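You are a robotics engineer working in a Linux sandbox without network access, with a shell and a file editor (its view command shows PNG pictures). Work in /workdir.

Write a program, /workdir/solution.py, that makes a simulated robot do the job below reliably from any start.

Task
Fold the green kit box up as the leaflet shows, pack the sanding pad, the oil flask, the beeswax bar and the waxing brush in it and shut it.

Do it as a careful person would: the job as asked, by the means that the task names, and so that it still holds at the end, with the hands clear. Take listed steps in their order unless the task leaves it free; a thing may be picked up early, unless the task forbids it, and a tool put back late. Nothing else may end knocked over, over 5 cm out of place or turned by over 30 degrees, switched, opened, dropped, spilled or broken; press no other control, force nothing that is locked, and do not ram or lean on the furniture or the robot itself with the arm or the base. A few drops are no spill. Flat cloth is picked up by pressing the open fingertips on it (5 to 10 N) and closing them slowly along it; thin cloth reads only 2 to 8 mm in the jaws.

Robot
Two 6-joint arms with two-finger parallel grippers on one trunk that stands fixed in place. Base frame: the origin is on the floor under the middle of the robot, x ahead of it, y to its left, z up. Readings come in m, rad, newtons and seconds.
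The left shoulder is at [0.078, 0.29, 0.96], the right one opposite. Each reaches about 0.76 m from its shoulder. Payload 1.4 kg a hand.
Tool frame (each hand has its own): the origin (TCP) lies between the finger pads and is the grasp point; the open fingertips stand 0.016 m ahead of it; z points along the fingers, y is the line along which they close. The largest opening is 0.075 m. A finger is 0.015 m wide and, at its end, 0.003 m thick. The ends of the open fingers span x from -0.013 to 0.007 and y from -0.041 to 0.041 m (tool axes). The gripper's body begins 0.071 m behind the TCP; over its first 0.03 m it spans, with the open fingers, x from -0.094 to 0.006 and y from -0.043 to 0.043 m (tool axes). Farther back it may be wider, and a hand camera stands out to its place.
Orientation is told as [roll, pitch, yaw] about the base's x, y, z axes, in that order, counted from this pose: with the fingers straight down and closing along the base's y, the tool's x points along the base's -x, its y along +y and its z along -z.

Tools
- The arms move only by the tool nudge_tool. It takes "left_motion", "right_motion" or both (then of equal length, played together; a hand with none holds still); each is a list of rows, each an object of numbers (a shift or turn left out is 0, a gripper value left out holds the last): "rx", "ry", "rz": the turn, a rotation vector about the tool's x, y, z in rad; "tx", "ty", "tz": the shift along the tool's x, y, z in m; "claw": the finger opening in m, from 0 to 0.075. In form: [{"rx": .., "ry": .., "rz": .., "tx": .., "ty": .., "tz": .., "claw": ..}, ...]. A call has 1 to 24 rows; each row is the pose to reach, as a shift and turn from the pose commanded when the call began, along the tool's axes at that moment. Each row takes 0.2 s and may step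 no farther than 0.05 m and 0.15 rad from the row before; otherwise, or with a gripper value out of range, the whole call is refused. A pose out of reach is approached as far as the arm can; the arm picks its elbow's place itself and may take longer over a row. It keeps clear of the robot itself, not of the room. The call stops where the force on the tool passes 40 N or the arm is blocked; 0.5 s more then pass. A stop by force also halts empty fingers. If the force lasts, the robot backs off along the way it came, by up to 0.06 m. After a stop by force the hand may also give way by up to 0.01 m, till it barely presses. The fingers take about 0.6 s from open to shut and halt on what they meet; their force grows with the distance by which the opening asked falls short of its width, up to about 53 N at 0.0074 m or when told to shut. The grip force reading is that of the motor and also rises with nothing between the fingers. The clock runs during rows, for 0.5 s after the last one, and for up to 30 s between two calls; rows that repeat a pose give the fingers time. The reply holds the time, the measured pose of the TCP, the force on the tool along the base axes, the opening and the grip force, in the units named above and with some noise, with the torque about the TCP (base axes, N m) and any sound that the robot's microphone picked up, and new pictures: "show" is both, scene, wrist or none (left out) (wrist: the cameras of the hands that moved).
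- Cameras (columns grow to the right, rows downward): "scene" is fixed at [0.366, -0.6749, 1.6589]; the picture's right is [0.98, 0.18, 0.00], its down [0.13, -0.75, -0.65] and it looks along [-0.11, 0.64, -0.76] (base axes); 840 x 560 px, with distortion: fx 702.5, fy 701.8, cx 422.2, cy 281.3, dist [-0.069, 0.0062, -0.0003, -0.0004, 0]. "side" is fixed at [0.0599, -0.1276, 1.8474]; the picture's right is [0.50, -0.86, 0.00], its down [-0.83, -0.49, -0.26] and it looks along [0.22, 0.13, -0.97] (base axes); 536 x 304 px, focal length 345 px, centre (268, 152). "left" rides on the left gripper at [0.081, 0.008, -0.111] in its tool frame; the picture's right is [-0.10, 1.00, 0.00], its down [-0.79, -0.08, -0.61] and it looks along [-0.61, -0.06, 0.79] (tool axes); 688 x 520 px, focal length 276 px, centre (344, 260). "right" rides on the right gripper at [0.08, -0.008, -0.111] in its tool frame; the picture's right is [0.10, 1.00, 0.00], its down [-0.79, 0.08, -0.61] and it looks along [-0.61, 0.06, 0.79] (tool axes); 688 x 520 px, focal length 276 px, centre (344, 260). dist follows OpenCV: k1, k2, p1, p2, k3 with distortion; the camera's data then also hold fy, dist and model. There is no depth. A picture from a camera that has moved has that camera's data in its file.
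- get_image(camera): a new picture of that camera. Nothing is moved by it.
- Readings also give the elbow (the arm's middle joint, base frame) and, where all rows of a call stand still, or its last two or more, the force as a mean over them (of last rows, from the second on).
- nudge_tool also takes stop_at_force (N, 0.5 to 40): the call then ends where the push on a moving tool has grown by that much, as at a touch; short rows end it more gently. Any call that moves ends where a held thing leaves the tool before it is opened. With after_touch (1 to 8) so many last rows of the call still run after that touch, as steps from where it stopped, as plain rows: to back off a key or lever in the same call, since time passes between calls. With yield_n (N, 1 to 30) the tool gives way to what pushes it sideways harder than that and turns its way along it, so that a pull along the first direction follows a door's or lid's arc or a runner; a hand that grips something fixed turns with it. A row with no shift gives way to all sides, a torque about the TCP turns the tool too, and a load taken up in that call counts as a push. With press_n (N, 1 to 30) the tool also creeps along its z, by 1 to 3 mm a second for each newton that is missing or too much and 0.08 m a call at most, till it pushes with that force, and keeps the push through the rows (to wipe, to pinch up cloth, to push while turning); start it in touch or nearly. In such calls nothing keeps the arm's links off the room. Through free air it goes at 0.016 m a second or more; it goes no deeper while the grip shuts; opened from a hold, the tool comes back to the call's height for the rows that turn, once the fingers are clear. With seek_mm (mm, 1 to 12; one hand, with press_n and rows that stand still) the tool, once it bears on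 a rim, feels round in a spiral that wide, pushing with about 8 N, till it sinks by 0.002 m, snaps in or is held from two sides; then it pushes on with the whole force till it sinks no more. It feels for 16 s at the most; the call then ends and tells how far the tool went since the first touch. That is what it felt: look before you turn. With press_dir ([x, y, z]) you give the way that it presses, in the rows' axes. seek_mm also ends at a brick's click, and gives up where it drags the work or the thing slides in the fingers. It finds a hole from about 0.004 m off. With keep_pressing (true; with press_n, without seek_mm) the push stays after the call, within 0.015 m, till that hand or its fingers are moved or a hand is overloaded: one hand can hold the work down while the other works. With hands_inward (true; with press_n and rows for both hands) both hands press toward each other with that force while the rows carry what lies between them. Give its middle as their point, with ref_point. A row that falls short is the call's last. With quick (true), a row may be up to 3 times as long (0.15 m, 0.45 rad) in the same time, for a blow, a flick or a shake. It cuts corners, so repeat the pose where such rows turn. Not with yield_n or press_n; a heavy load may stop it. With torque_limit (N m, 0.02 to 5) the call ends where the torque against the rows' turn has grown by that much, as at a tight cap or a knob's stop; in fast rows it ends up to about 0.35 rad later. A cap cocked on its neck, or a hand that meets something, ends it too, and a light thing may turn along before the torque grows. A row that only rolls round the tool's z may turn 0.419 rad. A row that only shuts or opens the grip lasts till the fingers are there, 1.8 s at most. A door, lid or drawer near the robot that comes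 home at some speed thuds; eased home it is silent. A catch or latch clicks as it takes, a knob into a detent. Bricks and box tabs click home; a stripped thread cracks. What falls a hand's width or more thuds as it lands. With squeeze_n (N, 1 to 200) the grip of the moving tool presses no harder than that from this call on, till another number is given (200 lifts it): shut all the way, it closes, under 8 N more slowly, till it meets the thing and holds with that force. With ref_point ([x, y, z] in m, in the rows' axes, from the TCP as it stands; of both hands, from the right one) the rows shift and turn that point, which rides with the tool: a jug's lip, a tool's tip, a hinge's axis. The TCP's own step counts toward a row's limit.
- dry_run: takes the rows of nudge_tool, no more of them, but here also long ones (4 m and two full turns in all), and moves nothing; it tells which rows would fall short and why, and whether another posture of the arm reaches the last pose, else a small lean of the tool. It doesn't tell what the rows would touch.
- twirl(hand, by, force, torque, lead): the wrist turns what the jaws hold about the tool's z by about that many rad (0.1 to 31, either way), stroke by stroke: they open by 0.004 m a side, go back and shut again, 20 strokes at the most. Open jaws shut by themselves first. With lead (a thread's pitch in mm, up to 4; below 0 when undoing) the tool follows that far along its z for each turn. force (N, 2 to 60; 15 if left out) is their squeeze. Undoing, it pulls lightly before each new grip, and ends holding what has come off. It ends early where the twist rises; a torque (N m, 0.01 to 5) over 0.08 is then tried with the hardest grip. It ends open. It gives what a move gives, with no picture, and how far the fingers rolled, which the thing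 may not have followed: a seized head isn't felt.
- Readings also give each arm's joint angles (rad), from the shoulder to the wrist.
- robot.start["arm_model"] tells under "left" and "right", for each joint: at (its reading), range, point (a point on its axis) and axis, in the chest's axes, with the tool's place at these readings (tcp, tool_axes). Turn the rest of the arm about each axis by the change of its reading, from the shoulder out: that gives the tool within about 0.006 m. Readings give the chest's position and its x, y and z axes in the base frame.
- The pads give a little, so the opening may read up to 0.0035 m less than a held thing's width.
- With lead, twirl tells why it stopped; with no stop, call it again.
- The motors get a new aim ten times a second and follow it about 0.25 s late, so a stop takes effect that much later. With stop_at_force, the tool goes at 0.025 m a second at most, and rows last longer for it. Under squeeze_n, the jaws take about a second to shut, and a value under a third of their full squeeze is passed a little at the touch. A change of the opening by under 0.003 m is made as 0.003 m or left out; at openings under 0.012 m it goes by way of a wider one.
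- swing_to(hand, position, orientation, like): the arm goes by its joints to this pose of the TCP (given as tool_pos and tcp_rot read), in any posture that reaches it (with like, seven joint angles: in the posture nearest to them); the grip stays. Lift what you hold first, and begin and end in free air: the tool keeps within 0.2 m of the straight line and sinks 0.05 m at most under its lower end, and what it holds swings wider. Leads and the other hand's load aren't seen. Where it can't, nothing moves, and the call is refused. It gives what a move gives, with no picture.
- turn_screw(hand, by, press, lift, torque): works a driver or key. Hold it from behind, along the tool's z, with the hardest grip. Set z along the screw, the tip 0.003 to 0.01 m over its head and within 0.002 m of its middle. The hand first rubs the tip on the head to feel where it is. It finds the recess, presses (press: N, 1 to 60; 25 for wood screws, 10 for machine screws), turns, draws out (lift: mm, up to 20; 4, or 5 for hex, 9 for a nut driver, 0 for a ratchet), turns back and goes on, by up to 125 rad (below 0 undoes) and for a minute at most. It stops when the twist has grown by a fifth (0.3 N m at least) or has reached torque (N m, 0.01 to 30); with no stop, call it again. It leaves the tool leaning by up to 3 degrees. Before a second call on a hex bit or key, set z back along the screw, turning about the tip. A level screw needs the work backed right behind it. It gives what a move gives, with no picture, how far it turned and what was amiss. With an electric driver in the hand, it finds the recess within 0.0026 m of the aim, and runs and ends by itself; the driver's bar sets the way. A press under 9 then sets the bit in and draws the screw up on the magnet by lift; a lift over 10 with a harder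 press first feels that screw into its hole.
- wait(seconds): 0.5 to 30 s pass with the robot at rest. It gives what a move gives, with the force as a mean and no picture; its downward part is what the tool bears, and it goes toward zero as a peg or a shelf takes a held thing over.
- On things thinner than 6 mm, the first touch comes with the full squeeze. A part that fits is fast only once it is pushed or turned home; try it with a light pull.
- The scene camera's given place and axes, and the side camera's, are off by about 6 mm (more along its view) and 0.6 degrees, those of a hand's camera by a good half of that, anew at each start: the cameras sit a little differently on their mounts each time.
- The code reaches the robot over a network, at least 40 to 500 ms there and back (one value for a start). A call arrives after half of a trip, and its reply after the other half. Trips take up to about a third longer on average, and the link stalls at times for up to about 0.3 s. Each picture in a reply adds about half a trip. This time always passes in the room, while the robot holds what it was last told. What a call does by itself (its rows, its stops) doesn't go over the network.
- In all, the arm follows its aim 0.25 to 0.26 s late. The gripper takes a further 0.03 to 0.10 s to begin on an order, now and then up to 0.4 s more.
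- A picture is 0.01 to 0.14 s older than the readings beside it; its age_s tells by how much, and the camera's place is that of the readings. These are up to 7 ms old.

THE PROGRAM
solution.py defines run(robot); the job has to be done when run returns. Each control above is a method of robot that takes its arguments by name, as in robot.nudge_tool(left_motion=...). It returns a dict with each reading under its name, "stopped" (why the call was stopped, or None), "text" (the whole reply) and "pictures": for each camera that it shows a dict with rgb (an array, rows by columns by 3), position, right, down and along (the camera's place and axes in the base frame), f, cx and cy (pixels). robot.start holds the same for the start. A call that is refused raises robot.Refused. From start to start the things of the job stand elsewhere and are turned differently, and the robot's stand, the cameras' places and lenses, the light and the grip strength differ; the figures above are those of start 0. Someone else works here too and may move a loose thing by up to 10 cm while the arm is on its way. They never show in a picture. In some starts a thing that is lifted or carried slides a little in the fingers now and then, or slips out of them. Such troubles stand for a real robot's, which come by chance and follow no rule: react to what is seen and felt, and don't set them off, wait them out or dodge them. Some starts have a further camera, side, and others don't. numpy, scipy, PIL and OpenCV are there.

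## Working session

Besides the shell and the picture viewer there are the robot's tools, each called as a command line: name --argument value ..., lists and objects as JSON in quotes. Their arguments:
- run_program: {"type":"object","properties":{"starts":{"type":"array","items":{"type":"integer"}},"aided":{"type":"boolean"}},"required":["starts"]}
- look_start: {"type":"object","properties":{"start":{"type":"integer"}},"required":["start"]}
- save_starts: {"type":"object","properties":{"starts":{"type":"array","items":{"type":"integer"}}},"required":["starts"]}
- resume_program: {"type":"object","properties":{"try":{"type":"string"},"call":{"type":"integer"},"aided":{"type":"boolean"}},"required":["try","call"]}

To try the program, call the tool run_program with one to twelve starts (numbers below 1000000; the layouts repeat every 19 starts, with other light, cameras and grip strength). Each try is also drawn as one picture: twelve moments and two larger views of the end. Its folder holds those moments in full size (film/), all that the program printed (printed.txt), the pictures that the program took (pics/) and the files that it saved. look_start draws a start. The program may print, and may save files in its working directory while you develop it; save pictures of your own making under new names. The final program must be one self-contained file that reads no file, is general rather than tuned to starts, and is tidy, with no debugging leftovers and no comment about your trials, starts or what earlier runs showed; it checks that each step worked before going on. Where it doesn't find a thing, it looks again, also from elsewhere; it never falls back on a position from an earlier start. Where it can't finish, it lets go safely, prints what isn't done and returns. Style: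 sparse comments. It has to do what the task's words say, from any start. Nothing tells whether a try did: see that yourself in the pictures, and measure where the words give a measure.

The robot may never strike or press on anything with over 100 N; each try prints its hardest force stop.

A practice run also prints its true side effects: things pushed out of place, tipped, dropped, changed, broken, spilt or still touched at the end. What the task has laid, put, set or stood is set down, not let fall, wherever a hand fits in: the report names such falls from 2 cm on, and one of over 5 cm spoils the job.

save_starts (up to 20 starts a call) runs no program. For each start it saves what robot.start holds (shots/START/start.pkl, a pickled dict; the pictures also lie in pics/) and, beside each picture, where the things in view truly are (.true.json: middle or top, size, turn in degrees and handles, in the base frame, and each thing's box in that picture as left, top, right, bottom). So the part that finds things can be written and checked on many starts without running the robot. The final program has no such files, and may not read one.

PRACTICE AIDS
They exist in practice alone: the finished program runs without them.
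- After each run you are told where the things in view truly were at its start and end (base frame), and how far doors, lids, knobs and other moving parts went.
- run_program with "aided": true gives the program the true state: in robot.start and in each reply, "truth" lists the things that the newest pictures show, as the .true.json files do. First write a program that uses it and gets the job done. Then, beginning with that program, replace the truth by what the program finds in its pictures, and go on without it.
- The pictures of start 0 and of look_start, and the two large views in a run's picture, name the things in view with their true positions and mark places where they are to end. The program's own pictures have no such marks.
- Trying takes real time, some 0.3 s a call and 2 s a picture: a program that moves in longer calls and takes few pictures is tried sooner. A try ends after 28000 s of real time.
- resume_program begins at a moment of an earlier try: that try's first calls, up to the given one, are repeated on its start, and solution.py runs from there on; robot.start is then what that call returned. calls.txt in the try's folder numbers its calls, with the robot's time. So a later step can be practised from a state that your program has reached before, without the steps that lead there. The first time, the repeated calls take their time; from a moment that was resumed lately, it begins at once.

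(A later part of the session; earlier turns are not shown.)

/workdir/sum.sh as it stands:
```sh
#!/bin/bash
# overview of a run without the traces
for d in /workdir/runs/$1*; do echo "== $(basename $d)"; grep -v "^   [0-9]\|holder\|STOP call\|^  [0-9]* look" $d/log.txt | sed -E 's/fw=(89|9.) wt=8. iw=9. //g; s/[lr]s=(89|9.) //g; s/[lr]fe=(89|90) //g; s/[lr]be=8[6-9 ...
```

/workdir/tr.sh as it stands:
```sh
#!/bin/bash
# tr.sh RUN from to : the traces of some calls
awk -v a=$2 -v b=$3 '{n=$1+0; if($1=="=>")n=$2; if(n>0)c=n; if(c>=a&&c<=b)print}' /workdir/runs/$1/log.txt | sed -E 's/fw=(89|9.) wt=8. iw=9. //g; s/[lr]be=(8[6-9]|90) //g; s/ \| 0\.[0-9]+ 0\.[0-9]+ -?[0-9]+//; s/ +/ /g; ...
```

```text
truly, at the end (base frame, m): green kit box middle [0.407, 0.217, 0.742], turned 179.0 degrees; sanding pad middle [0.377, -0.143, 0.749], turned 79.0 degrees; green kit box inside top [0.407, 0.215, 0.743], turned 179.0 degrees; oil flask middle [0.529, -0.164, 0.749], turned -71.0 degrees; beeswax bar middle [0.598, -0.224, 0.749], turned 81.0 degrees; waxing brush middle [0.298, -0.181, 0.749], turned 121.0 degrees; green kit box lid flap middle [0.402, -0.029, 0.848], turned to 14.7 degrees (shut 90.0, open 0.0); green kit box lid middle [0.403, 0.037, 0.786], turned to 40.1 degrees (shut 90.0, open 0.0); green kit box right lid wing middle [0.296, 0.037, 0.788], turned to 0.1 degrees (shut 90.0, open 0.0); green kit box left lid wing middle [0.51, 0.032, 0.788], turned to 0.1 degrees (shut 90.0, open 0.0); green kit box wall top middle [0.409, 0.288, 0.794], turned to 92.7 degrees (shut 90.0, open 0.0); duster middle [0.377, 0.521, 0.759], its own corners [[0.352, 0.558, 0.741], [0.337, 0.469, 0.741], [0.408, 0.507, 0.741], [0.473, 0.557, 0.748]], 21% lying open; green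 kit box right back ear middle [0.343, 0.144, 0.768], turned to 83.1 degrees (shut 90.0, open 0.0); green kit box front wall middle [0.409, 0.291, 0.768], turned to 89.5 degrees (shut 90.0, open 0.0); green kit box back wall middle [0.405, 0.116, 0.742], turned to -0.1 degrees (shut 90.0, open 0.0); green kit box left back ear middle [0.468, 0.138, 0.768], turned to 77.3 degrees (shut 90.0, open 0.0)
truly, parts that move: green kit box back wall turns from 90 (shut) to 0 (open) degrees: -0 at the start, -0.7 to 0.4 on the way, -0.1 at the end; green kit box right side turns from 90 (shut) to 0 (open) degrees: 0 at the start, 0 to 138.6 on the way, 89.8 at the end; green kit box front wall turns from 90 (shut) to 0 (open) degrees: -0 at the start, -0.1 to 95.8 on the way, 89.5 at the end; green kit box right back ear turns from 90 (shut) to 0 (open) degrees: 0 at the start, -7.6 to 159.4 on the way, 83.1 at the end; green kit box left side turns from 90 (shut) to 0 (open) degrees: -0 at the start, -0 to 136.6 on the way, 89.7 at the end; green kit box wall top turns from 90 (shut) to 0 (open) degrees: -0 at the start, -1.3 to 94.1 on the way, 92.7 at the end; green kit box right front ear turns from 90 (shut) to 0 (open) degrees: -0 at the start, -7.6 to 160.9 on the way, 89.6 at the end; green kit box left back ear turns from 90 (shut) to 0 (open) degrees: 0 at the start, -3.8 to 145.6 on the way, 77.3 at the end
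TROUBLE could not raise the back wall

start 10: the program ran to its end; ended at 1293 s after 839 calls; force stops 1, the hardest at 40 N; side effects: none; picture: runs/044_start10/film.png
truly, at the start (base frame, m): green kit box middle [0.452, 0.103, 0.741], turned 163.0 degrees; sanding pad middle [0.745, -0.289, 0.749], turned 90.0 degrees; green kit box inside top [0.452, 0.102, 0.743], turned 163.0 degrees; oil flask middle [0.515, -0.231, 0.749], turned 73.0 degrees; beeswax bar middle [0.407, -0.293, 0.749], turned -66.0 degrees; waxing brush middle [0.59, -0.304, 0.749], turned 106.0 degrees; green kit box right back ear middle [0.31, 0.043, 0.741], turned to 0.0 degrees (shut 90.0, open 0.0); green kit box right lid wing middle [0.29, -0.055, 0.741], turned to 0.0 degrees (shut 90.0, open 0.0); green kit box lid flap middle [0.366, -0.171, 0.741], turned to 0.0 degrees (shut 90.0, open 0.0); green kit box right side middle [0.34, 0.139, 0.741], turned to -0.0 degrees (shut 90.0, open 0.0); green kit box back wall middle [0.422, 0.007, 0.741], turned to -0.0 degrees (shut 90.0, open 0.0); green kit box lid middle [0.393, -0.084, 0.741], turned to 0.0 degrees (shut 90.0, open 0.0); green kit box right front ear middle [0.37, 0.234, 0.741], turned to -0.0 degrees (shut 90.0, open 0.0); green kit box left lid wing middle [0.495, -0.119, 0.741], turned to 0.0 degrees (shut 90.0, open 0.0); green kit box front wall middle [0.483, 0.2, 0.741], turned to -0.0 degrees (shut 90.0, open 0.0); green kit box left back ear middle [0.535, -0.027, 0.741], turned to 0.0 degrees (shut 90.0, open 0.0)
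truly, at the end (base frame, m): green kit box middle [0.394, 0.12, 0.741], turned 180.0 degrees; sanding pad middle [0.745, -0.289, 0.749], turned 90.0 degrees; green kit box inside top [0.394, 0.118, 0.743], turned 180.0 degrees; oil flask middle [0.352, 0.14, 0.752], turned -1.0 degrees; beeswax bar middle [0.35, 0.088, 0.752], turned -1.0 degrees; waxing brush middle [0.427, 0.14, 0.752], turned 180.0 degrees; duster middle [0.427, 0.421, 0.759], its own corners [[0.402, 0.458, 0.741], [0.387, 0.369, 0.741], [0.458, 0.407, 0.741], [0.523, 0.457, 0.748]], 21% lying open; green kit box wall top middle [0.394, 0.191, 0.795], turned to 87.7 degrees (shut 90.0, open 0.0); leaflet middle [0.738, -0.017, 0.873], turned -89.0 degrees; green kit box left lid wing middle [0.481, -0.068, 0.798], turned to 88.7 degrees (shut 90.0, open 0.0); green kit box front wall middle [0.394, 0.194, 0.768], turned to 89.5 degrees (shut 90.0, open 0.0); green kit box inner wall middle [0.394, 0.187, 0.769], turned to 91.5 degrees (shut 90.0, open 0.0); green kit box lid flap middle [0.394, -0.144, 0.818], turned to 52.8 degrees (shut 90.0, open 0.0); green kit box right side middle [0.302, 0.12, 0.768], turned to 89.1 degrees (shut 90.0, open 0.0); green kit box lid middle [0.394, -0.071, 0.777], turned to -0.1 degrees (shut 90.0, open 0.0); tray middle [0.63, 0.42, 0.754], turned -90.0 degrees
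truly, parts that move: green kit box right back ear turns from 90 (shut) to 0 (open) degrees: 0 at the start, -3.2 to 162.6 on the way, 83.3 at the end; green kit box right lid wing turns from 90 (shut) to 0 (open) degrees: 0 at the start, 0 to 165.9 on the way, 89.9 at the end; green kit box lid flap turns from 90 (shut) to 0 (open) degrees: 0 at the start, 0 to 101.2 on the way, 52.8 at the end; green kit box right side turns from 90 (shut) to 0 (open) degrees: -0 at the start, -0 to 136.2 on the way, 89.1 at the end; green kit box back wall turns from 90 (shut) to 0 (open) degrees: -0 at the start, -0.3 to 89.1 on the way, 17.2 at the end; green kit box lid turns from 90 (shut) to 0 (open) degrees: 0 at the start, -1.7 to 9.8 on the way, -0.1 at the end; green kit box right front ear turns from 90 (shut) to 0 (open) degrees: -0 at the start, -3.3 to 161.7 on the way, 89.6 at the end; green kit box left lid wing turns from 90 (shut) to 0 (open) degrees: 0 at the start, 0 to 169 on the way, 88.7 at the end
TROUBLE could not pack the sanding pad

start 11: the program ran to its end; ended at 988 s after 634 calls; force stops 2, the hardest at 41 N; side effects: none; picture: runs/044_start11/film.png
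truly, at the start (base frame, m): green kit box middle [0.474, 0.137, 0.741], turned -172.0 degrees; sanding pad middle [0.452, -0.275, 0.749], turned -89.0 degrees; green kit box inside top [0.474, 0.135, 0.743], turned -172.0 degrees; oil flask middle [0.591, -0.242, 0.749], turned 171.0 degrees; beeswax bar middle [0.371, -0.284, 0.749], turned 18.0 degrees; waxing brush middle [0.362, -0.185, 0.749], turned -114.0 degrees; green kit box right side middle [0.357, 0.12, 0.741], turned to -0.0 degrees (shut 90.0, open 0.0); green kit box right back ear middle [0.371, 0.021, 0.741], turned to 0.0 degrees (shut 90.0, open 0.0); green kit box right lid wing middle [0.396, -0.076, 0.741], turned to 0.0 degrees (shut 90.0, open 0.0); green kit box right front ear middle [0.343, 0.22, 0.741], turned to -0.0 degrees (shut 90.0, open 0.0); green kit box lid flap middle [0.514, -0.147, 0.741], turned to 0.0 degrees (shut 90.0, open 0.0); green kit box back wall middle [0.488, 0.037, 0.741], turned to -0.0 degrees (shut 90.0, open 0.0); green kit box lid middle [0.501, -0.057, 0.741], turned to 0.0 degrees (shut 90.0, open 0.0); green kit box front wall middle [0.46, 0.237, 0.741], turned to -0.0 degrees (shut 90.0, open 0.0); green kit box wall top middle [0.456, 0.266, 0.741], turned to -0.0 degrees (shut 90.0, open 0.0); green kit box inner wall middle [0.452, 0.295, 0.741], turned to -0.0 degrees (shut 90.0, open 0.0)
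truly, at the end (base frame, m): green kit box middle [0.428, 0.135, 0.741], turned -172.0 degrees; sanding pad middle [0.452, -0.275, 0.749], turned -89.0 degrees; green kit box inside top [0.428, 0.133, 0.743], turned -172.0 degrees; oil flask middle [0.591, -0.242, 0.749], turned 171.0 degrees; beeswax bar middle [0.371, -0.284, 0.749], turned 18.0 degrees; waxing brush middle [0.362, -0.185, 0.749], turned -114.0 degrees; green kit box right front ear middle [0.336, 0.188, 0.78], turned to 99.3 degrees (shut 90.0, open 0.0); green kit box left side middle [0.532, 0.15, 0.765], turned to 60.1 degrees (shut 90.0, open 0.0); green kit box wall top middle [0.411, 0.254, 0.759], turned to 154.6 degrees (shut 90.0, open 0.0); green kit box back wall middle [0.443, 0.035, 0.742], turned to 0.0 degrees (shut 90.0, open 0.0); green kit box inner wall middle [0.415, 0.226, 0.753], turned to 21.0 degrees (shut 90.0, open 0.0); green kit box left front ear middle [0.497, 0.212, 0.779], turned to 99.4 degrees (shut 90.0, open 0.0); green kit box front wall middle [0.414, 0.233, 0.75], turned to 18.9 degrees (shut 90.0, open 0.0); green kit box right side middle [0.322, 0.119, 0.763], turned to 55.0 degrees (shut 90.0, open 0.0); green kit box left back ear middle [0.547, 0.051, 0.764], turned to -0.8 degrees (shut 90.0, open 0.0); green kit box right back ear middle [0.337, 0.02, 0.763], turned to -0.5 degrees (shut 90.0, open 0.0)
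truly, parts that move: green kit box right side turns from 90 (shut) to 0 (open) degrees: -0 at the start, -0 to 138.6 on the way, 55 at the end; green kit box right back ear turns from 90 (shut) to 0 (open) degrees: 0 at the start, -7.6 to 0.2 on the way, -0.5 at the end; green kit box right lid wing turns from 90 (shut) to 0 (open) degrees: 0 at the start, 0 to 0.2 on the way, 0.1 at the end; green kit box right front ear turns from 90 (shut) to 0 (open) degrees: -0 at the start, -7.6 to 169.5 on the way, 99.3 at the end; green kit box lid flap turns from 90 (shut) to 0 (open) degrees: 0 at the start, 0 to 0.1 on the way, 0.1 at the end; green kit box back wall turns from 90 (shut) to 0 (open) degrees: -0 at the start, -0.3 to 1.6 on the way, 0 at the end; green kit box lid turns from 90 (shut) to 0 (open) degrees: 0 at the start, -0.2 to 0.4 on the way, -0.1 at the end; green kit box front wall turns from 90 (shut) to 0 (open) degrees: -0 at the start, -0.1 to 130.2 on the way, 18.9 at the end
TROUBLE could not fold the front wall

start 15: the program ran to its end; ended at 832 s after 494 calls; force stops 1, the hardest at 40 N; side effects: none; picture: runs/044_start15/film.png
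truly, at the start (base frame, m): green kit box middle [0.437, 0.067, 0.741], turned 166.0 degrees; sanding pad middle [0.413, -0.312, 0.749], turned 79.0 degrees; green kit box inside top [0.437, 0.066, 0.743], turned 166.0 degrees; oil flask middle [0.683, -0.333, 0.749], turned 162.0 degrees; beeswax bar middle [0.541, -0.334, 0.749], turned 72.0 degrees; waxing brush middle [0.314, -0.339, 0.749], turned -85.0 degrees; green kit box right back ear middle [0.298, -0.001, 0.741], turned to 0.0 degrees (shut 90.0, open 0.0); green kit box right lid wing middle [0.285, -0.1, 0.741], turned to 0.0 degrees (shut 90.0, open 0.0); green kit box right side middle [0.322, 0.096, 0.741], turned to 0.0 degrees (shut 90.0, open 0.0); green kit box lid flap middle [0.368, -0.211, 0.741], turned to 0.0 degrees (shut 90.0, open 0.0); green kit box back wall middle [0.413, -0.031, 0.741], turned to -0.0 degrees (shut 90.0, open 0.0); green kit box lid middle [0.39, -0.123, 0.741], turned to -0.0 degrees (shut 90.0, open 0.0); green kit box right front ear middle [0.347, 0.193, 0.741], turned to -0.0 degrees (shut 90.0, open 0.0); green kit box left lid wing middle [0.493, -0.152, 0.741], turned to 0.0 degrees (shut 90.0, open 0.0); green kit box left back ear middle [0.527, -0.058, 0.741], turned to 0.0 degrees (shut 90.0, open 0.0); green kit box front wall middle [0.461, 0.165, 0.741], turned to -0.0 degrees (shut 90.0, open 0.0)
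truly, at the end (base frame, m): green kit box middle [0.408, 0.085, 0.741], turned 179.0 degrees; sanding pad middle [0.413, -0.312, 0.749], turned 79.0 degrees; green kit box inside top [0.408, 0.083, 0.743], turned 179.0 degrees; oil flask middle [0.683, -0.333, 0.749], turned 162.0 degrees; beeswax bar middle [0.541, -0.334, 0.749], turned 72.0 degrees; waxing brush middle [0.314, -0.339, 0.749], turned -85.0 degrees; green kit box inner wall middle [0.41, 0.172, 0.808], turned to 70.5 degrees (shut 90.0, open 0.0); green kit box wall top middle [0.41, 0.191, 0.788], turned to 13.4 degrees (shut 90.0, open 0.0); green kit box right front ear middle [0.341, 0.159, 0.773], turned to 85.5 degrees (shut 90.0, open 0.0); green kit box front wall middle [0.41, 0.174, 0.763], turned to 54.9 degrees (shut 90.0, open 0.0); green kit box right side middle [0.311, 0.087, 0.768], turned to 78.4 degrees (shut 90.0, open 0.0); green kit box left front ear middle [0.479, 0.158, 0.774], turned to 82.9 degrees (shut 90.0, open 0.0); green kit box left side middle [0.506, 0.083, 0.767], turned to 76.1 degrees (shut 90.0, open 0.0); green kit box right back ear middle [0.309, -0.013, 0.767], turned to -0.7 degrees (shut 90.0, open 0.0); green kit box back wall middle [0.406, -0.016, 0.742], turned to 0.1 degrees (shut 90.0, open 0.0); green kit box left back ear middle [0.504, -0.017, 0.767], turned to 0.7 degrees (shut 90.0, open 0.0)
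truly, parts that move: green kit box right back ear turns from 90 (shut) to 0 (open) degrees: 0 at the start, -6.1 to 0.1 on the way, -0.7 at the end; green kit box right lid wing turns from 90 (shut) to 0 (open) degrees: 0 at the start, 0 to 0.2 on the way, 0.1 at the end; green kit box right side turns from 90 (shut) to 0 (open) degrees: 0 at the start, 0 to 137.8 on the way, 78.4 at the end; green kit box lid flap turns from 90 (shut) to 0 (open) degrees: 0 at the start, 0 to 0.3 on the way, 0.2 at the end; green kit box back wall turns from 90 (shut) to 0 (open) degrees: -0 at the start, -0.5 to 1.6 on the way, 0.1 at the end; green kit box lid turns from 90 (shut) to 0 (open) degrees: -0 at the start, -0.2 to 0.6 on the way, -0.1 at the end; green kit box right front ear turns from 90 (shut) to 0 (open) degrees: -0 at the start, -6.2 to 162.2 on the way, 85.5 at the end; green kit box left lid wing turns from 90 (shut) to 0 (open) degrees: 0 at the start, 0 to 0.3 on the way, 0.3 at the end
TROUBLE could not fold the front wall

start 16: the program ran to its end; ended at 353 s after 208 calls; force stops 0; side effects: care box is still touched; picture: runs/044_start16/film.png
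truly, at the start (base frame, m): green kit box middle [0.344, 0.096, 0.741], turned 163.0 degrees; sanding pad middle [0.392, -0.228, 0.749], turned 89.0 degrees; green kit box inside top [0.344, 0.095, 0.743], turned 163.0 degrees; oil flask middle [0.488, -0.267, 0.749], turned -106.0 degrees; beeswax bar middle [0.492, -0.154, 0.749], turned 177.0 degrees; waxing brush middle [0.274, -0.25, 0.749], turned -110.0 degrees; green kit box back wall middle [0.315, 0.0, 0.741], turned to -0.0 degrees (shut 90.0, open 0.0); green kit box right back ear middle [0.202, 0.035, 0.741], turned to 0.0 degrees (shut 90.0, open 0.0); green kit box lid flap middle [0.261, -0.178, 0.741], turned to 0.0 degrees (shut 90.0, open 0.0); green kit box lid middle [0.287, -0.091, 0.741], turned to -0.0 degrees (shut 90.0, open 0.0); green kit box right lid wing middle [0.184, -0.063, 0.741], turned to 0.0 degrees (shut 90.0, open 0.0); green kit box left lid wing middle [0.389, -0.126, 0.741], turned to 0.0 degrees (shut 90.0, open 0.0); green kit box right side middle [0.231, 0.131, 0.741], turned to -0.0 degrees (shut 90.0, open 0.0); green kit box left back ear middle [0.428, -0.034, 0.741], turned to 0.0 degrees (shut 90.0, open 0.0); green kit box left side middle [0.457, 0.062, 0.741], turned to -0.0 degrees (shut 90.0, open 0.0); green kit box front wall middle [0.374, 0.193, 0.741], turned to -0.0 degrees (shut 90.0, open 0.0)
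truly, at the end (base frame, m): green kit box middle [0.345, 0.099, 0.741], turned 163.0 degrees; sanding pad middle [0.392, -0.228, 0.749], turned 89.0 degrees; green kit box inside top [0.344, 0.098, 0.743], turned 163.0 degrees; oil flask middle [0.488, -0.267, 0.749], turned -106.0 degrees; beeswax bar middle [0.492, -0.154, 0.749], turned 177.0 degrees; waxing brush middle [0.274, -0.25, 0.749], turned -110.0 degrees; green kit box back wall middle [0.316, 0.003, 0.742], turned to 0.2 degrees (shut 90.0, open 0.0); green kit box left side middle [0.439, 0.071, 0.767], turned to 74.8 degrees (shut 90.0, open 0.0); green kit box right side middle [0.231, 0.133, 0.742], turned to 1.5 degrees (shut 90.0, open 0.0); green kit box left back ear middle [0.411, -0.025, 0.767], turned to -0.9 degrees (shut 90.0, open 0.0); green kit box right back ear middle [0.203, 0.037, 0.742], turned to 0.1 degrees (shut 90.0, open 0.0); green kit box right front ear middle [0.26, 0.229, 0.742], turned to 0.2 degrees (shut 90.0, open 0.0); green kit box front wall middle [0.374, 0.196, 0.741], turned to -0.0 degrees (shut 90.0, open 0.0); green kit box lid middle [0.288, -0.089, 0.742], turned to -0.2 degrees (shut 90.0, open 0.0); green kit box left front ear middle [0.468, 0.167, 0.767], turned to -0.9 degrees (shut 90.0, open 0.0); green kit box wall top middle [0.382, 0.224, 0.742], turned to 2.9 degrees (shut 90.0, open 0.0)
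truly, parts that move: green kit box back wall turns from 90 (shut) to 0 (open) degrees: -0 at the start, -0 to 0.2 on the way, 0.2 at the end; green kit box right back ear turns from 90 (shut) to 0 (open) degrees: 0 at the start, 0 to 0.1 on the way, 0.1 at the end; green kit box lid flap turns from 90 (shut) to 0 (open) degrees: 0 at the start, 0 to 0 on the way, 0 at the end; green kit box lid turns from 90 (shut) to 0 (open) degrees: -0 at the start, -0.3 to -0 on the way, -0.2 at the end; green kit box right lid wing turns from 90 (shut) to 0 (open) degrees: 0 at the start, 0 to 0 on the way, 0 at the end; green kit box left lid wing turns from 90 (shut) to 0 (open) degrees: 0 at the start, 0 to 0 on the way, 0 at the end; green kit box right side turns from 90 (shut) to 0 (open) degrees: -0 at the start, -0 to 1.6 on the way, 1.5 at the end; green kit box left back ear turns from 90 (shut) to 0 (open) degrees: 0 at the start, -6.4 to 0.1 on the way, -0.9 at the end
TROUBLE could not fold the right side

start 17: the program ran to its end; ended at 763 s after 459 calls; force stops 2, the hardest at 40 N; side effects: none; picture: runs/044_start17/film.png
truly, at the start (base frame, m): green kit box middle [0.462, 0.049, 0.741], turned -7.0 degrees; sanding pad middle [0.49, -0.223, 0.749], turned 42.0 degrees; green kit box inside top [0.462, 0.051, 0.743], turned -7.0 degrees; oil flask middle [0.62, -0.249, 0.749], turned 171.0 degrees; beeswax bar middle [0.394, -0.246, 0.749], turned -167.0 degrees; waxing brush middle [0.358, -0.162, 0.749], turned 48.0 degrees; green kit box left side middle [0.345, 0.063, 0.741], turned to -0.0 degrees (shut 90.0, open 0.0); green kit box left front ear middle [0.333, -0.036, 0.741], turned to -0.0 degrees (shut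 90.0, open 0.0); green kit box left back ear middle [0.357, 0.163, 0.741], turned to 0.0 degrees (shut 90.0, open 0.0); green kit box inner wall middle [0.443, -0.11, 0.741], turned to -0.0 degrees (shut 90.0, open 0.0); green kit box front wall middle [0.45, -0.051, 0.741], turned to -0.0 degrees (shut 90.0, open 0.0); green kit box wall top middle [0.446, -0.081, 0.741], turned to -0.0 degrees (shut 90.0, open 0.0); green kit box back wall middle [0.474, 0.149, 0.741], turned to -0.0 degrees (shut 90.0, open 0.0); green kit box left lid wing middle [0.38, 0.26, 0.741], turned to 0.0 degrees (shut 90.0, open 0.0); green kit box lid middle [0.486, 0.244, 0.741], turned to 0.0 degrees (shut 90.0, open 0.0); green kit box right side middle [0.579, 0.035, 0.741], turned to -0.0 degrees (shut 90.0, open 0.0)
truly, at the end (base frame, m): green kit box middle [0.324, -0.494, 0.056], turned -3.0 degrees; sanding pad middle [0.49, -0.223, 0.749], turned 42.0 degrees; green kit box inside top [0.324, -0.496, 0.055], turned -3.0 degrees; oil flask middle [0.62, -0.249, 0.749], turned 171.0 degrees; beeswax bar middle [0.394, -0.246, 0.749], turned -167.0 degrees; waxing brush middle [0.349, -0.171, 0.749], turned 57.0 degrees; duster middle [0.477, 0.521, 0.759], its own corners [[0.452, 0.558, 0.741], [0.437, 0.469, 0.741], [0.508, 0.507, 0.741], [0.573, 0.557, 0.748]], 21% lying open
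truly, parts that move: green kit box left side turns from 90 (shut) to 0 (open) degrees: -0 at the start, -0 to 140.8 on the way, 48 at the end; green kit box left front ear turns from 90 (shut) to 0 (open) degrees: -0 at the start, -12.4 to 160 on the way, 66 at the end; green kit box left back ear turns from 90 (shut) to 0 (open) degrees: 0 at the start, -12.3 to 0.1 on the way, -0.6 at the end; green kit box inner wall turns from 90 (shut) to 0 (open) degrees: -0 at the start, -0 to 149.2 on the way, 67 at the end; green kit box front wall turns from 90 (shut) to 0 (open) degrees: -0 at the start, -0.2 to 37.1 on the way, 6.2 at the end; green kit box wall top turns from 90 (shut) to 0 (open) degrees: -0 at the start, -1.5 to 13.1 on the way, -1.5 at the end; green kit box back wall turns from 90 (shut) to 0 (open) degrees: -0 at the start, -5.1 to 1.9 on the way, -1.4 at the end; green kit box left lid wing turns from 90 (shut) to 0 (open) degrees: 0 at the start, 0 to 0.6 on the way, 0.5 at the end
TROUBLE the box is not to be seen

start 18: the program ran to its end; ended at 785 s after 388 calls; force stops 0; side effects: none; picture: runs/044_start18/film.png
truly, at the start (base frame, m): green kit box middle [0.353, 0.135, 0.741], turned -164.0 degrees; sanding pad middle [0.382, -0.239, 0.749], turned 23.0 degrees; green kit box inside top [0.354, 0.134, 0.743], turned -164.0 degrees; oil flask middle [0.61, -0.293, 0.749], turned -24.0 degrees; beeswax bar middle [0.48, -0.213, 0.749], turned 20.0 degrees; waxing brush middle [0.276, -0.253, 0.749], turned -136.0 degrees; green kit box right back ear middle [0.268, 0.006, 0.742], turned to 0.0 degrees (shut 90.0, open 0.0); green kit box right side middle [0.24, 0.102, 0.741], turned to 0.0 degrees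 (shut 90.0, open 0.0); green kit box right lid wing middle [0.307, -0.086, 0.741], turned to 0.0 degrees (shut 90.0, open 0.0); green kit box back wall middle [0.382, 0.039, 0.741], turned to -0.0 degrees (shut 90.0, open 0.0); green kit box lid middle [0.409, -0.053, 0.741], turned to -0.0 degrees (shut 90.0, open 0.0); green kit box lid flap middle [0.435, -0.14, 0.741], turned to 0.0 degrees (shut 90.0, open 0.0); green kit box right front ear middle [0.212, 0.198, 0.741], turned to 0.0 degrees (shut 90.0, open 0.0); green kit box front wall middle [0.325, 0.232, 0.741], turned to -0.0 degrees (shut 90.0, open 0.0); green kit box left back ear middle [0.495, 0.073, 0.742], turned to 0.0 degrees (shut 90.0, open 0.0); green kit box wall top middle [0.316, 0.261, 0.741], turned to 0.0 degrees (shut 90.0, open 0.0)
truly, at the end (base frame, m): green kit box middle [0.356, 0.132, 0.741], turned -164.0 degrees; sanding pad middle [0.382, -0.239, 0.749], turned 23.0 degrees; green kit box inside top [0.356, 0.13, 0.743], turned -164.0 degrees; oil flask middle [0.61, -0.293, 0.749], turned -24.0 degrees; beeswax bar middle [0.48, -0.213, 0.749], turned 20.0 degrees; waxing brush middle [0.276, -0.253, 0.749], turned -136.0 degrees; green kit box right back ear middle [0.27, 0.003, 0.742], turned to 0.1 degrees (shut 90.0, open 0.0); green kit box right side middle [0.242, 0.099, 0.742], turned to 0.1 degrees (shut 90.0, open 0.0); green kit box back wall middle [0.383, 0.035, 0.741], turned to 0.0 degrees (shut 90.0, open 0.0); green kit box right lid wing middle [0.308, -0.09, 0.742], turned to 0.0 degrees (shut 90.0, open 0.0); duster middle [0.327, 0.471, 0.759], its own corners [[0.302, 0.508, 0.741], [0.287, 0.419, 0.741], [0.358, 0.457, 0.741], [0.423, 0.507, 0.748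]], 21% lying open; green kit box right front ear middle [0.214, 0.195, 0.742], turned to 0.1 degrees (shut 90.0, open 0.0); green kit box lid middle [0.41, -0.057, 0.741], turned to 0.0 degrees (shut 90.0, open 0.0); green kit box front wall middle [0.328, 0.229, 0.742], turned to 0.0 degrees (shut 90.0, open 0.0); green kit box left back ear middle [0.478, 0.063, 0.767], turned to -6.5 degrees (shut 90.0, open 0.0); green kit box inner wall middle [0.311, 0.285, 0.748], turned to 9.9 degrees (shut 90.0, open 0.0)
truly, parts that move: green kit box right back ear turns from 90 (shut) to 0 (open) degrees: 0 at the start, 0 to 0.1 on the way, 0.1 at the end; green kit box right side turns from 90 (shut) to 0 (open) degrees: 0 at the start, 0 to 0.1 on the way, 0.1 at the end; green kit box right lid wing turns from 90 (shut) to 0 (open) degrees: 0 at the start, 0 to 0 on the way, 0 at the end; green kit box back wall turns from 90 (shut) to 0 (open) degrees: -0 at the start, -0 to 0.2 on the way, 0 at the end; green kit box lid turns from 90 (shut) to 0 (open) degrees: -0 at the start, -0.2 to -0 on the way, 0 at the end; green kit box lid flap turns from 90 (shut) to 0 (open) degrees: 0 at the start, 0 to 0 on the way, 0 at the end; green kit box right front ear turns from 90 (shut) to 0 (open) degrees: 0 at the start, 0 to 0.1 on the way, 0.1 at the end; green kit box front wall turns from 90 (shut) to 0 (open) degrees: -0 at the start, -0.1 to 0.2 on the way, 0 at the end
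TROUBLE could not fold the right side
```

```bash
cd /workdir; cat tmp/cov.out | cut -c1-200; for s in 0 16 18; do ./sum.sh 044_start$s 150 | sed -n '/MARK cal/,$p' | head -24; done
```

```text
0 114s L^iw L^ls Lls R^rs Lrs:7 Lrfe Llfe Lfw Lrbe Llbe R^f Rbw R^lw Rlw R^rw Rrw Rf Rbr:7 Rba:3 Rpa:2 Rfl:3 Rl:8 Lt
1 89s L^iw L^ls Lls L^rs Lrs G[415.  87.]0.0 Ls Lrfe Llfe Lfw G[403. 132.]0.0 Ls Lrbe Llbe R^f Rbw R^lw Rlw R^rw Rrw Rf Rbr:3 Rfl:1 Rba*:6 Lba:1 Rpa:7 Rl:8 Lt
2 154s L^iw L^ls Rls L^rs Lrs G[365. 158.]0.0 Ls Lrfe Llfe Lfw Lrbe Llbe R^f Rbw R^lw Rlw R^rw Rrw Rf Rbr:1 Rpa*:3 Lpa:0 Rba:8 Rfl:2 Rl:8 Lt
3 144s L^iw L^ls Lls:8 R^rs Rrs G[428. 113.]0.0 Ls Lrfe Llfe Lfw Lrbe Llbe R^f Rbw R^lw Rlw R^rw Rrw Rf Rbr:1 Rfl:2 Rba*:17 Rba:2 Rpa:2 Rl Lt
4 211s L^iw L^ls Lls L^rs Lrs G[440. 193.]8.0 Ls Lrfe Llfe Lfw Lrbe Llbe R^f Rbw L^lw:22 Llw:9 R^rw Rrw Rf Lba:-0 Rfl:2 Rpa:6 Rbr:14 Rl:9 Lt
5 155s L^iw L^ls Lls R^rs Rrs G[403. 155.]4.0 Ls Lrfe Llfe Lfw Lrbe Llbe R^f Rbw R^lw Rlw R^rw Rrw Rf Rbr:9 Rba:3 Rpa:3 Rfl:4 Rl:8 Lt
6 171s L^iw R^ls Rls R^rs Rrs T22 G[403. 217.]0.0 Ls Lrfe Llfe Lfw Lrbe Llbe R^f Rbw R^lw Rlw R^rw Rrw Rf Rfl:5 Rba:3 Lbr:2 Rpa:6 Rl:8 Lt
7 146s L^iw L^ls Lls L^rs Lrs G[340. 197.]-13.0 Ls Lrfe Llfe Lfw G[353. 242.]-8.0 Ls G[390. 227.]0.0 Ls Lrbe Llbe R^f Rbw R^lw Rlw R^rw Rrw Rf Rpa:3 Rfl:3 Lbr:0 Rba:7 Rl:9 Lt
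8 177s L^iw L^ls Lls L^rs Lrs G[378. 233.]0.0 Ls Lrfe Llfe Lfw Lrbe Llbe R^f Rbw R^lw Rlw R^rw Rrw Rf Lpa:3 Lba:2 Rfl:3 Rbr:5 Rl:9 Lt
9 111s L^iw L^ls Lls L^rs Lrs G[378.  64.]0.0 Ls Lrfe Llfe Lfw G[378. 139.]0.0 Ls Lrbe Llbe R^f Rbw R^lw Rlw R^rw Rrw Rf Rbr:2 Rfl:1 Rba:1 Rpa:5 Rl:8 Lt
10 223s L^iw R^ls Rls L^rs Lrs G[390. 124.]0.0 Ls Lrfe Llfe Lfw Lrbe Llbe R^f Rbw R^lw Rlw R^rw Rrw Rf Rfl:0 [SB] Rba:1 Rbr:3 [SB] [SB] [SB] [SB] [SB] [SB] [SB] [SB] [SB] [SB] [SB] [SB] [SB] [SB] [SB]
11 155s L^iw L^ls Lls:9 L^rs Lrs G[440. 142.]8.0 Ls Lrfe Llfe Lfw G[415. 202.]4.0 Ls Lrbe Llbe R^f Rbw R^lw Rlw R^rw Rrw Rf Rbr:2 Rfl:3 Rpa:6 Rba:8 Rl:9 Lt
12 166s L^iw L^ls Lls L^rs Lrs G[403. 146.]0.0 Ls Lrfe Llfe Lfw Lrbe Llbe R^f Rbw R^lw Rlw R^rw Rrw Rf Rbr:4 Rpa:1 Rba:2 Rfl:4 Rl:8 Lt
13 142s L^iw L^ls Lls L^rs Lrs G[403. 200.]0.0 Ls Lrfe Llfe Lfw Lrbe Llbe R^f Rbw R^lw Rlw R^rw Rrw Rf Lbr:0 Rpa:2 Lba:0 Rfl:3 Rl:8 Lt
14 146s L^iw L^ls Lls R^rs Rrs Lrfe Llfe Lfw Lrbe Llbe R^f Rbw R^lw Rlw R^rw Rrw Rf Rpa:1 Rbr:2 Rfl:1 Rba:2 Rl Lt
15 142s L^iw R^ls Rls L^rs Lrs G[403.  85.]0.0 Ls Lrfe Llfe Lfw G[403. 130.]0.0 Ls Lrbe Llbe R^f Rbw R^lw Rlw R^rw Rrw Rf Rpa:1 Rfl:3 Rba:2 Rbr:2 Rl:8 Lt
16 121s L^iw L^ls Lls L^rs Lrs G[353. 111.]-13.0 Ls Lrfe Llfe Lfw G[365. 201.]-4.0 Ls Lrbe Llbe R^f Rbw R^lw Rlw R^rw Rrw Rf Rba:2 Rpa:3 Rbr:3 Rfl:4 Rl:8 Lt
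17 153s R^iw R^rs Rrs R^ls Lls G[428.  30.]176.0 Ls Rlfe Rrfe Rfw G[428. -45.]180.0 Ls Rlbe Lrbe L^f Lbw L^rw Lrw L^lw Llw Lf Rbr:0 Rpa:-0 Rba:1 Rfl:2 Ll Rt
18 166s L^iw L^ls Lls R^rs Rrs G[378. 150.]0.0 Ls Lrfe Llfe Lfw Lrbe Llbe R^f Rbw R^lw Rlw R^rw Rrw Rf Rba:1 Rpa:1 Rbr:3 Rfl:2 Rl:8 Lt
MARK cal 36 t 67.3 
l lift the inner wall ((0,0,0,0,50),((0,-0.03),-83,38,90)) cost 0.5 => 53 wt=3 iw=9 || m 22 v0   
MARK peeled 53 t 95.6 wt=3 iw=9
l lift the left side ((0.03,15,180,0,50),None) cost -1.9 => 69 wt=3 iw=9 ls=13 || m 5 v0   
l fold the left side ((0,5,0,0),((0,-0.05),-184,38,270)) cost 3.7 => 105 wt=3 iw=9 ls=74 || m 24 v0   
  TRAVEL right cost 207
r lift the right side ((0.03,28,0,0,50),((0,0.03),125,38,225)) cost 2.1 => 125 wt=3 iw=9 ls=74 rs=9 || m 41 v0   
r fold the right side ((0.055,15,15,0),((0,0.03),105,38,225)) cost 7.8 {'arm': 0}
SETBACK the right hand fell short of a pose
  SWING right None
  SWING left None => 144 wt=3 iw=9 ls=74 rs=9 || m 9 v0   
l fold the right side ((-0.03,15,0,0),((0,-0.03),-83,28,90)) cost 7.3 {'arm': -5} => 175 wt=3 iw=9 ls=74 rs=11 || m 5 v0   
l fold the right side ((-0.055,15,-15,180),None) cost 5.1 => 203 wt=3 iw=9 ls=74 rs=12 || m 9 v0   
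l fold the right side ((-0.055,15,-15,180),None) cost 4.5 => 230 wt=3 iw=9 ls=74 rs=12 || m 7 v0   
l fold the right side ((-0.03,15,0,0),None) cost 4.5 {'arm': -2} => 258 wt=3 iw=9 ls=74 rs=13 || m 7 v0   
l fold the right side ((-0.03,15,0,0),None) cost 4.2 {'arm': -4} => 288 wt=3 iw=9 ls=74 rs=15 || m 47 v1   
l fold the right side ((-0.03,15,-30,180),None) cost 7.7 => 316 wt=3 iw=9 ls=74 rs=16 || m 12 v0   
TROUBLE could not fold the right side
END 316 505.1 wt=3 iw=9 ls=74 rs=16
MARK cal 34 t 60.9 
l lift the inner wall ((0,0,0,0,50),((0,-0.03),-106,46,135)) cost 0.3 => 51 wt=3 iw=9 || m 23 v0   
MARK peeled 51 t 87.8 wt=3 iw=9
l lift the left side ((0.03,28,180,0,50),None) cost -1.4 {'box': -1} => 65 wt=3 iw=9 ls=8 || m 32 v0   
l lift the left side ((0.03,28,180,0,50),None) cost -0.8 {'box': -1} => 78 wt=3 iw=9 ls=20 || m 30 v0   
l fold the left side ((0,5,15,90),None) cost -1.9 => 105 wt=3 iw=9 ls=75 || m 17 v1   
l lift the right side ((-0.055,-15,0,-10,43),None) cost 1.7 => 117 wt=3 iw=9 ls=75 || m 27 v0   
l lift the right side ((0,-28,0,-10,36),None) cost 2.2 {'table': -3,'box': -4} => 132 wt=3 iw=9 ls=75 || m 20 v1   
l lift the right side ((-0.03,-15,0,-10,50),None) cost 3.0 {'stand': -8} => 144 wt=3 iw=9 ls=75 || m 21 v0   
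l lift the right side ((-0.055,-15,0,-10,43),None) cost 2.0 => 156 wt=3 iw=9 ls=75 || m 21 v0   
l lift the right side ((-0.055,-15,0,-10,43),None) cost 2.1 => 168 wt=3 iw=9 ls=75 || m 22 v0   
l lift the right side ((-0.03,-15,0,-10,43),None) cost 3.1 {'stand': -6} => 181 wt=3 iw=9 ls=75 || m 21 v0   
l lift the right side ((-0.055,-28,0,0,43),None) cost 2.0 {'stand': -7,'box': -4} => 193 wt=3 iw=9 ls=75 || m 25 v0   
l lift the right side ((-0.055,-28,0,0,43),None) cost 1.2 {'stand': -6,'box': -4} => 208 wt=3 iw=8 ls=75 || m 20 v1   
TROUBLE could not fold the right side
END 208 352.5 wt=3 iw=8 ls=75
MARK cal 36 t 69.3 
l lift the inner wall ((0,0,0,0,43),((0,-0.03),-87,38,180)) cost 0.8 => 53 wt=2 iw=6 || m 22 v0   
l lift the inner wall ((0,0,0,0,43),None) cost -2.0 => 66 wt=2 iw=12 || m 18 v0   
MARK peeled 66 t 121.2 wt=2 iw=12
l lift the left side ((0.03,28,180,0,43),None) cost 0.0 {'arm': -4} => 83 wt=2 iw=9 ls=2 || m 40 v1   
l lift the left side ((0.03,28,180,0,43),None) cost 0.0 {'arm': -3} => 98 wt=2 iw=10 ls=4 || m 12 v1   
l lift the left side ((0.03,28,180,0,43),None) cost 0.5 {'arm': -4} => 115 wt=2 iw=10 ls=5 || m 37 v1   
l lift the left side ((0.03,28,180,0,36),None) cost 0.6 => 131 wt=3 iw=10 ls=6 || m 38 v1   
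l lift the left side ((0.055,15,180,0,29),None) cost 1.8 {'arm': -2}
  STOPPED stopped in row 4 (left hand): the arm was blocked (hand on something outside)
SETBACK stopped in row 4 (left hand): the arm was blocked (hand on something outside)
  SWING left None
  SWING right None => 150 wt=3 iw=10 ls=11 || m 20 v0   
l fold the left side ((0.03,5,0,90),((0,-0.03),-106,38,135)) cost 1.5 => 190 wt=3 iw=10 ls=83 lfe=-7 lbe=-7 || m 7 v2  lfe:-3/-7 lbe:0/-7 
r lift the right side ((0.055,15,0,0,43),((0,0.03),134,38,270)) cost 1.7
SETBACK the right hand fell short of a pose
  SWING right None
  SWING left None => 217 wt=3 iw=10 ls=83 lfe=-7 lbe=-7 || m 13 v1   
r lift the right side ((0.055,15,0,0,43),((0,0.03),134,38,270)) cost 1.8
SETBACK the right hand fell short of a pose
  SWING right None
  SWING left None => 241 wt=3 iw=10 ls=83 lfe=-7 lbe=-6 || m 32 v1   
r lift the right side ((0.03,28,0,0,50),((0,0.03),134,38,270)) cost 2.7 {'stand': -1}
SETBACK the right hand fell short of a pose
```

```bash
cd /workdir; ./tr.sh 044_start0 126 178 150 | sed 's/wt=3 iw=9 //' | grep -v "^ *[0-9]* look" | awk 'NR<32'; grep -h "out of reach" runs/044_start0/calls.txt | head -3 | cut -c1-400; cat tmp/fs.py
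```

```text
 132 l err [-5.1 -0.9 -2.7] load [-0.5 1.4 1.9] w 0/-1 g 35 ls=74 rs=9
 holder left tip err [-2.4 2.2 -3.2] load [0.2 0.6 -13.2] F [2.5 0.6 18.3]
r fold the right side ((0.055, 15, 15, 0), ('base', (0, 0.03), 105, 38, 225)) cost 7.8 reach 0.2 {'arm': 0}
SETBACK the right hand fell short of a pose
 SWING right None
 SWING left None
=> 144 ls=74 rs=9 || m 9 v0 pose [-10.7 3.2] 0.5 
 147 r err [-2.7 1.1 0.5] load [0.3 -0.8 0.9] w 0/-1 g 40 ls=74 rs=9
 holder right tip err [-6.9 -2.5 -6.4] load [0.5 -0.6 -14. ] F [2.1 2.9 18.1]
l fold the right side ((-0.03, 15, 0, 0), ('base', (0, -0.03), -83, 28, 90)) cost 7.3 reach 0.0 {'arm': -5}
 151 l err [-3.5 -0.4 -1.7] load [0.7 1.1 2.7] w 0/-1 g 35 ls=74 rs=9
 152 l err [0.9 -1.6 1.3] load [0.5 0.5 0.4] w 0/-1 g 35 ls=74 rs=9
 153 l err [0.3 0.6 -0.2] load [-0.1 -0.1 -1.6] w 0/-1 g 35 ls=74 rs=8
 154 l err [-2.1 -0.1 0.8] load [5.7 0.2 -2.2] w 0/0 g 35 ls=74 rs=10
 155 l rs:18 err [0.1 -0.2 2.3] load [5.5 -0.5 -4.1] w 0/0 g 36 ls=74 rs=20
 156 l rs:26 err [0.6 0.2 -0.2] load [5.3 0.1 -2.8] w 0/0 g 35 ls=74 rs=27
 157 l rs:35 err [2.9 0.7 -1.2] load [4.8 0. -3. ] w 0/0 g 35 ls=74 rs=31
 158 l rs:43 err [24.3 1.3 0.8] load [1.2 -1.1 -4. ] w 0/0 g 35 ls=74 rs=11
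 159 l rs:52 err [22.3 2.7 -0.4] load [-0.4 -1. -2.7] w 0/0 g 35 ls=74 rs=11
 160 l rs:60 err [12.1 3.3 -2.2] load [-0.2 -0.5 -0.4] w 0/0 g 36 ls=74 rs=11
 161 l rs:69 err [5.2 2.5 -1.8] load [-0.3 -0.3 -0.9] w 0/0 g 36 ls=74 rs=11
 162 l rs:78 err [1.7 1.1 -1.1] load [-0.2 0.2 0.2] w 0/0 g 35 ls=74 rs=11
 163 l rs:86 err [21.5 -2.7 1.5] load [-0.1 0.6 0.5] w 0/0 g 36 ls=74 rs=11
 164 l rs:95 err [5.5 0.2 -0.6] load [-0.1 0.5 0.5] w 0/0 g 35 ls=74 rs=11
 165 l rs:103 err [1.5 0.5 -0.9] load [-0.3 0.5 0.6] w 0/0 g 35 ls=74 rs=11
 166 l rs:112 err [-0.3 0.6 -0.7] load [-0.1 0.4 0.5] w 0/0 g 35 ls=74 rs=11
 167 l rs:120 err [6.7 1.4 -1.8] load [0. 0.1 0.5] w 0/0 g 35 ls=74 rs=11
 168 l rs:129 err [1.1 1.3 -0.8] load [-0.3 -0. -0. ] w 0/0 g 36 ls=74 rs=11
 169 l rs:137 err [7.9 1.7 -2.2] load [-0.4 -0.2 -0.6] w 0/0 g 35 ls=74 rs=11
 170 l rs:146 err [5.1 3.1 -3.6] load [-0.3 -0.6 -0.7] w 0/0 g 35 ls=74 rs=11
 171 l rs:146 err [0.4 0.6 -0.9] load [-0.2 -0.5 -1.9] w 0/0 g 35 ls=74 rs=11
exec(open('/workdir/tmp/off.py').read())
for d in sorted(glob.glob(f'/workdir/runs/{sys.argv[1]}*')):
    rec,_=pickle.load(open(d+'/record.pkl','rb')); cmd={}; low=[]
    for r in rec:
        m=re.search(r'(\w+) hand out of reach.*?row (\d+).*?short by ([\d.]+) m and ([\d.]+) rad', r['reply']['text'])
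        k=int(m[2])-1 if m else -1
        now={**cmd,**{h:v[k][0] for h,v in r['rows'].items()}}
        if len(now)==2:
            S={h:arm_spheres(h,T,r['reply'][h+'_width'],ik(h,T)[0]) for h,T in now.items()}
            A={h:arm_spheres(h,T,r['reply'][h+'_width'],ik(h,T)[0]) for h in HANDS for T in [read_pose(r['reply'],h)]}
            g=gaps_between(S['left'],S['right']).min()
            if m: print(d[-7:],r['call'],m[1],m[3],m[4],'cc %.0f'%(g*1000),'ca %.0f %.0f'%(gaps_between(S['left'],A['right']).min()*1000,gaps_between(A['left'],S['right']).min()*1000),'stand %.0f'%(1000*stand_gap(S[m[1]])),deg(ik(m[1],now[m[1]])[0]).round(), re.search(r'out of reach.*',r['reply']['text'])[0][:150])
            elif not r['reply']['stopped']: low.append((round(g*1000),round(1000*min(gaps_between(S['left'],A['right']).min(),gaps_between(A['left'],S['right']).min()))))
        cmd=now if not r['reply']['stopped'] else {h:read_pose(r['reply'],h) for h in HANDS}
    print(d[-7:],'lowest ok',sorted(low)[:4],'ca',sorted(l[1] for l in low)[:3])
```

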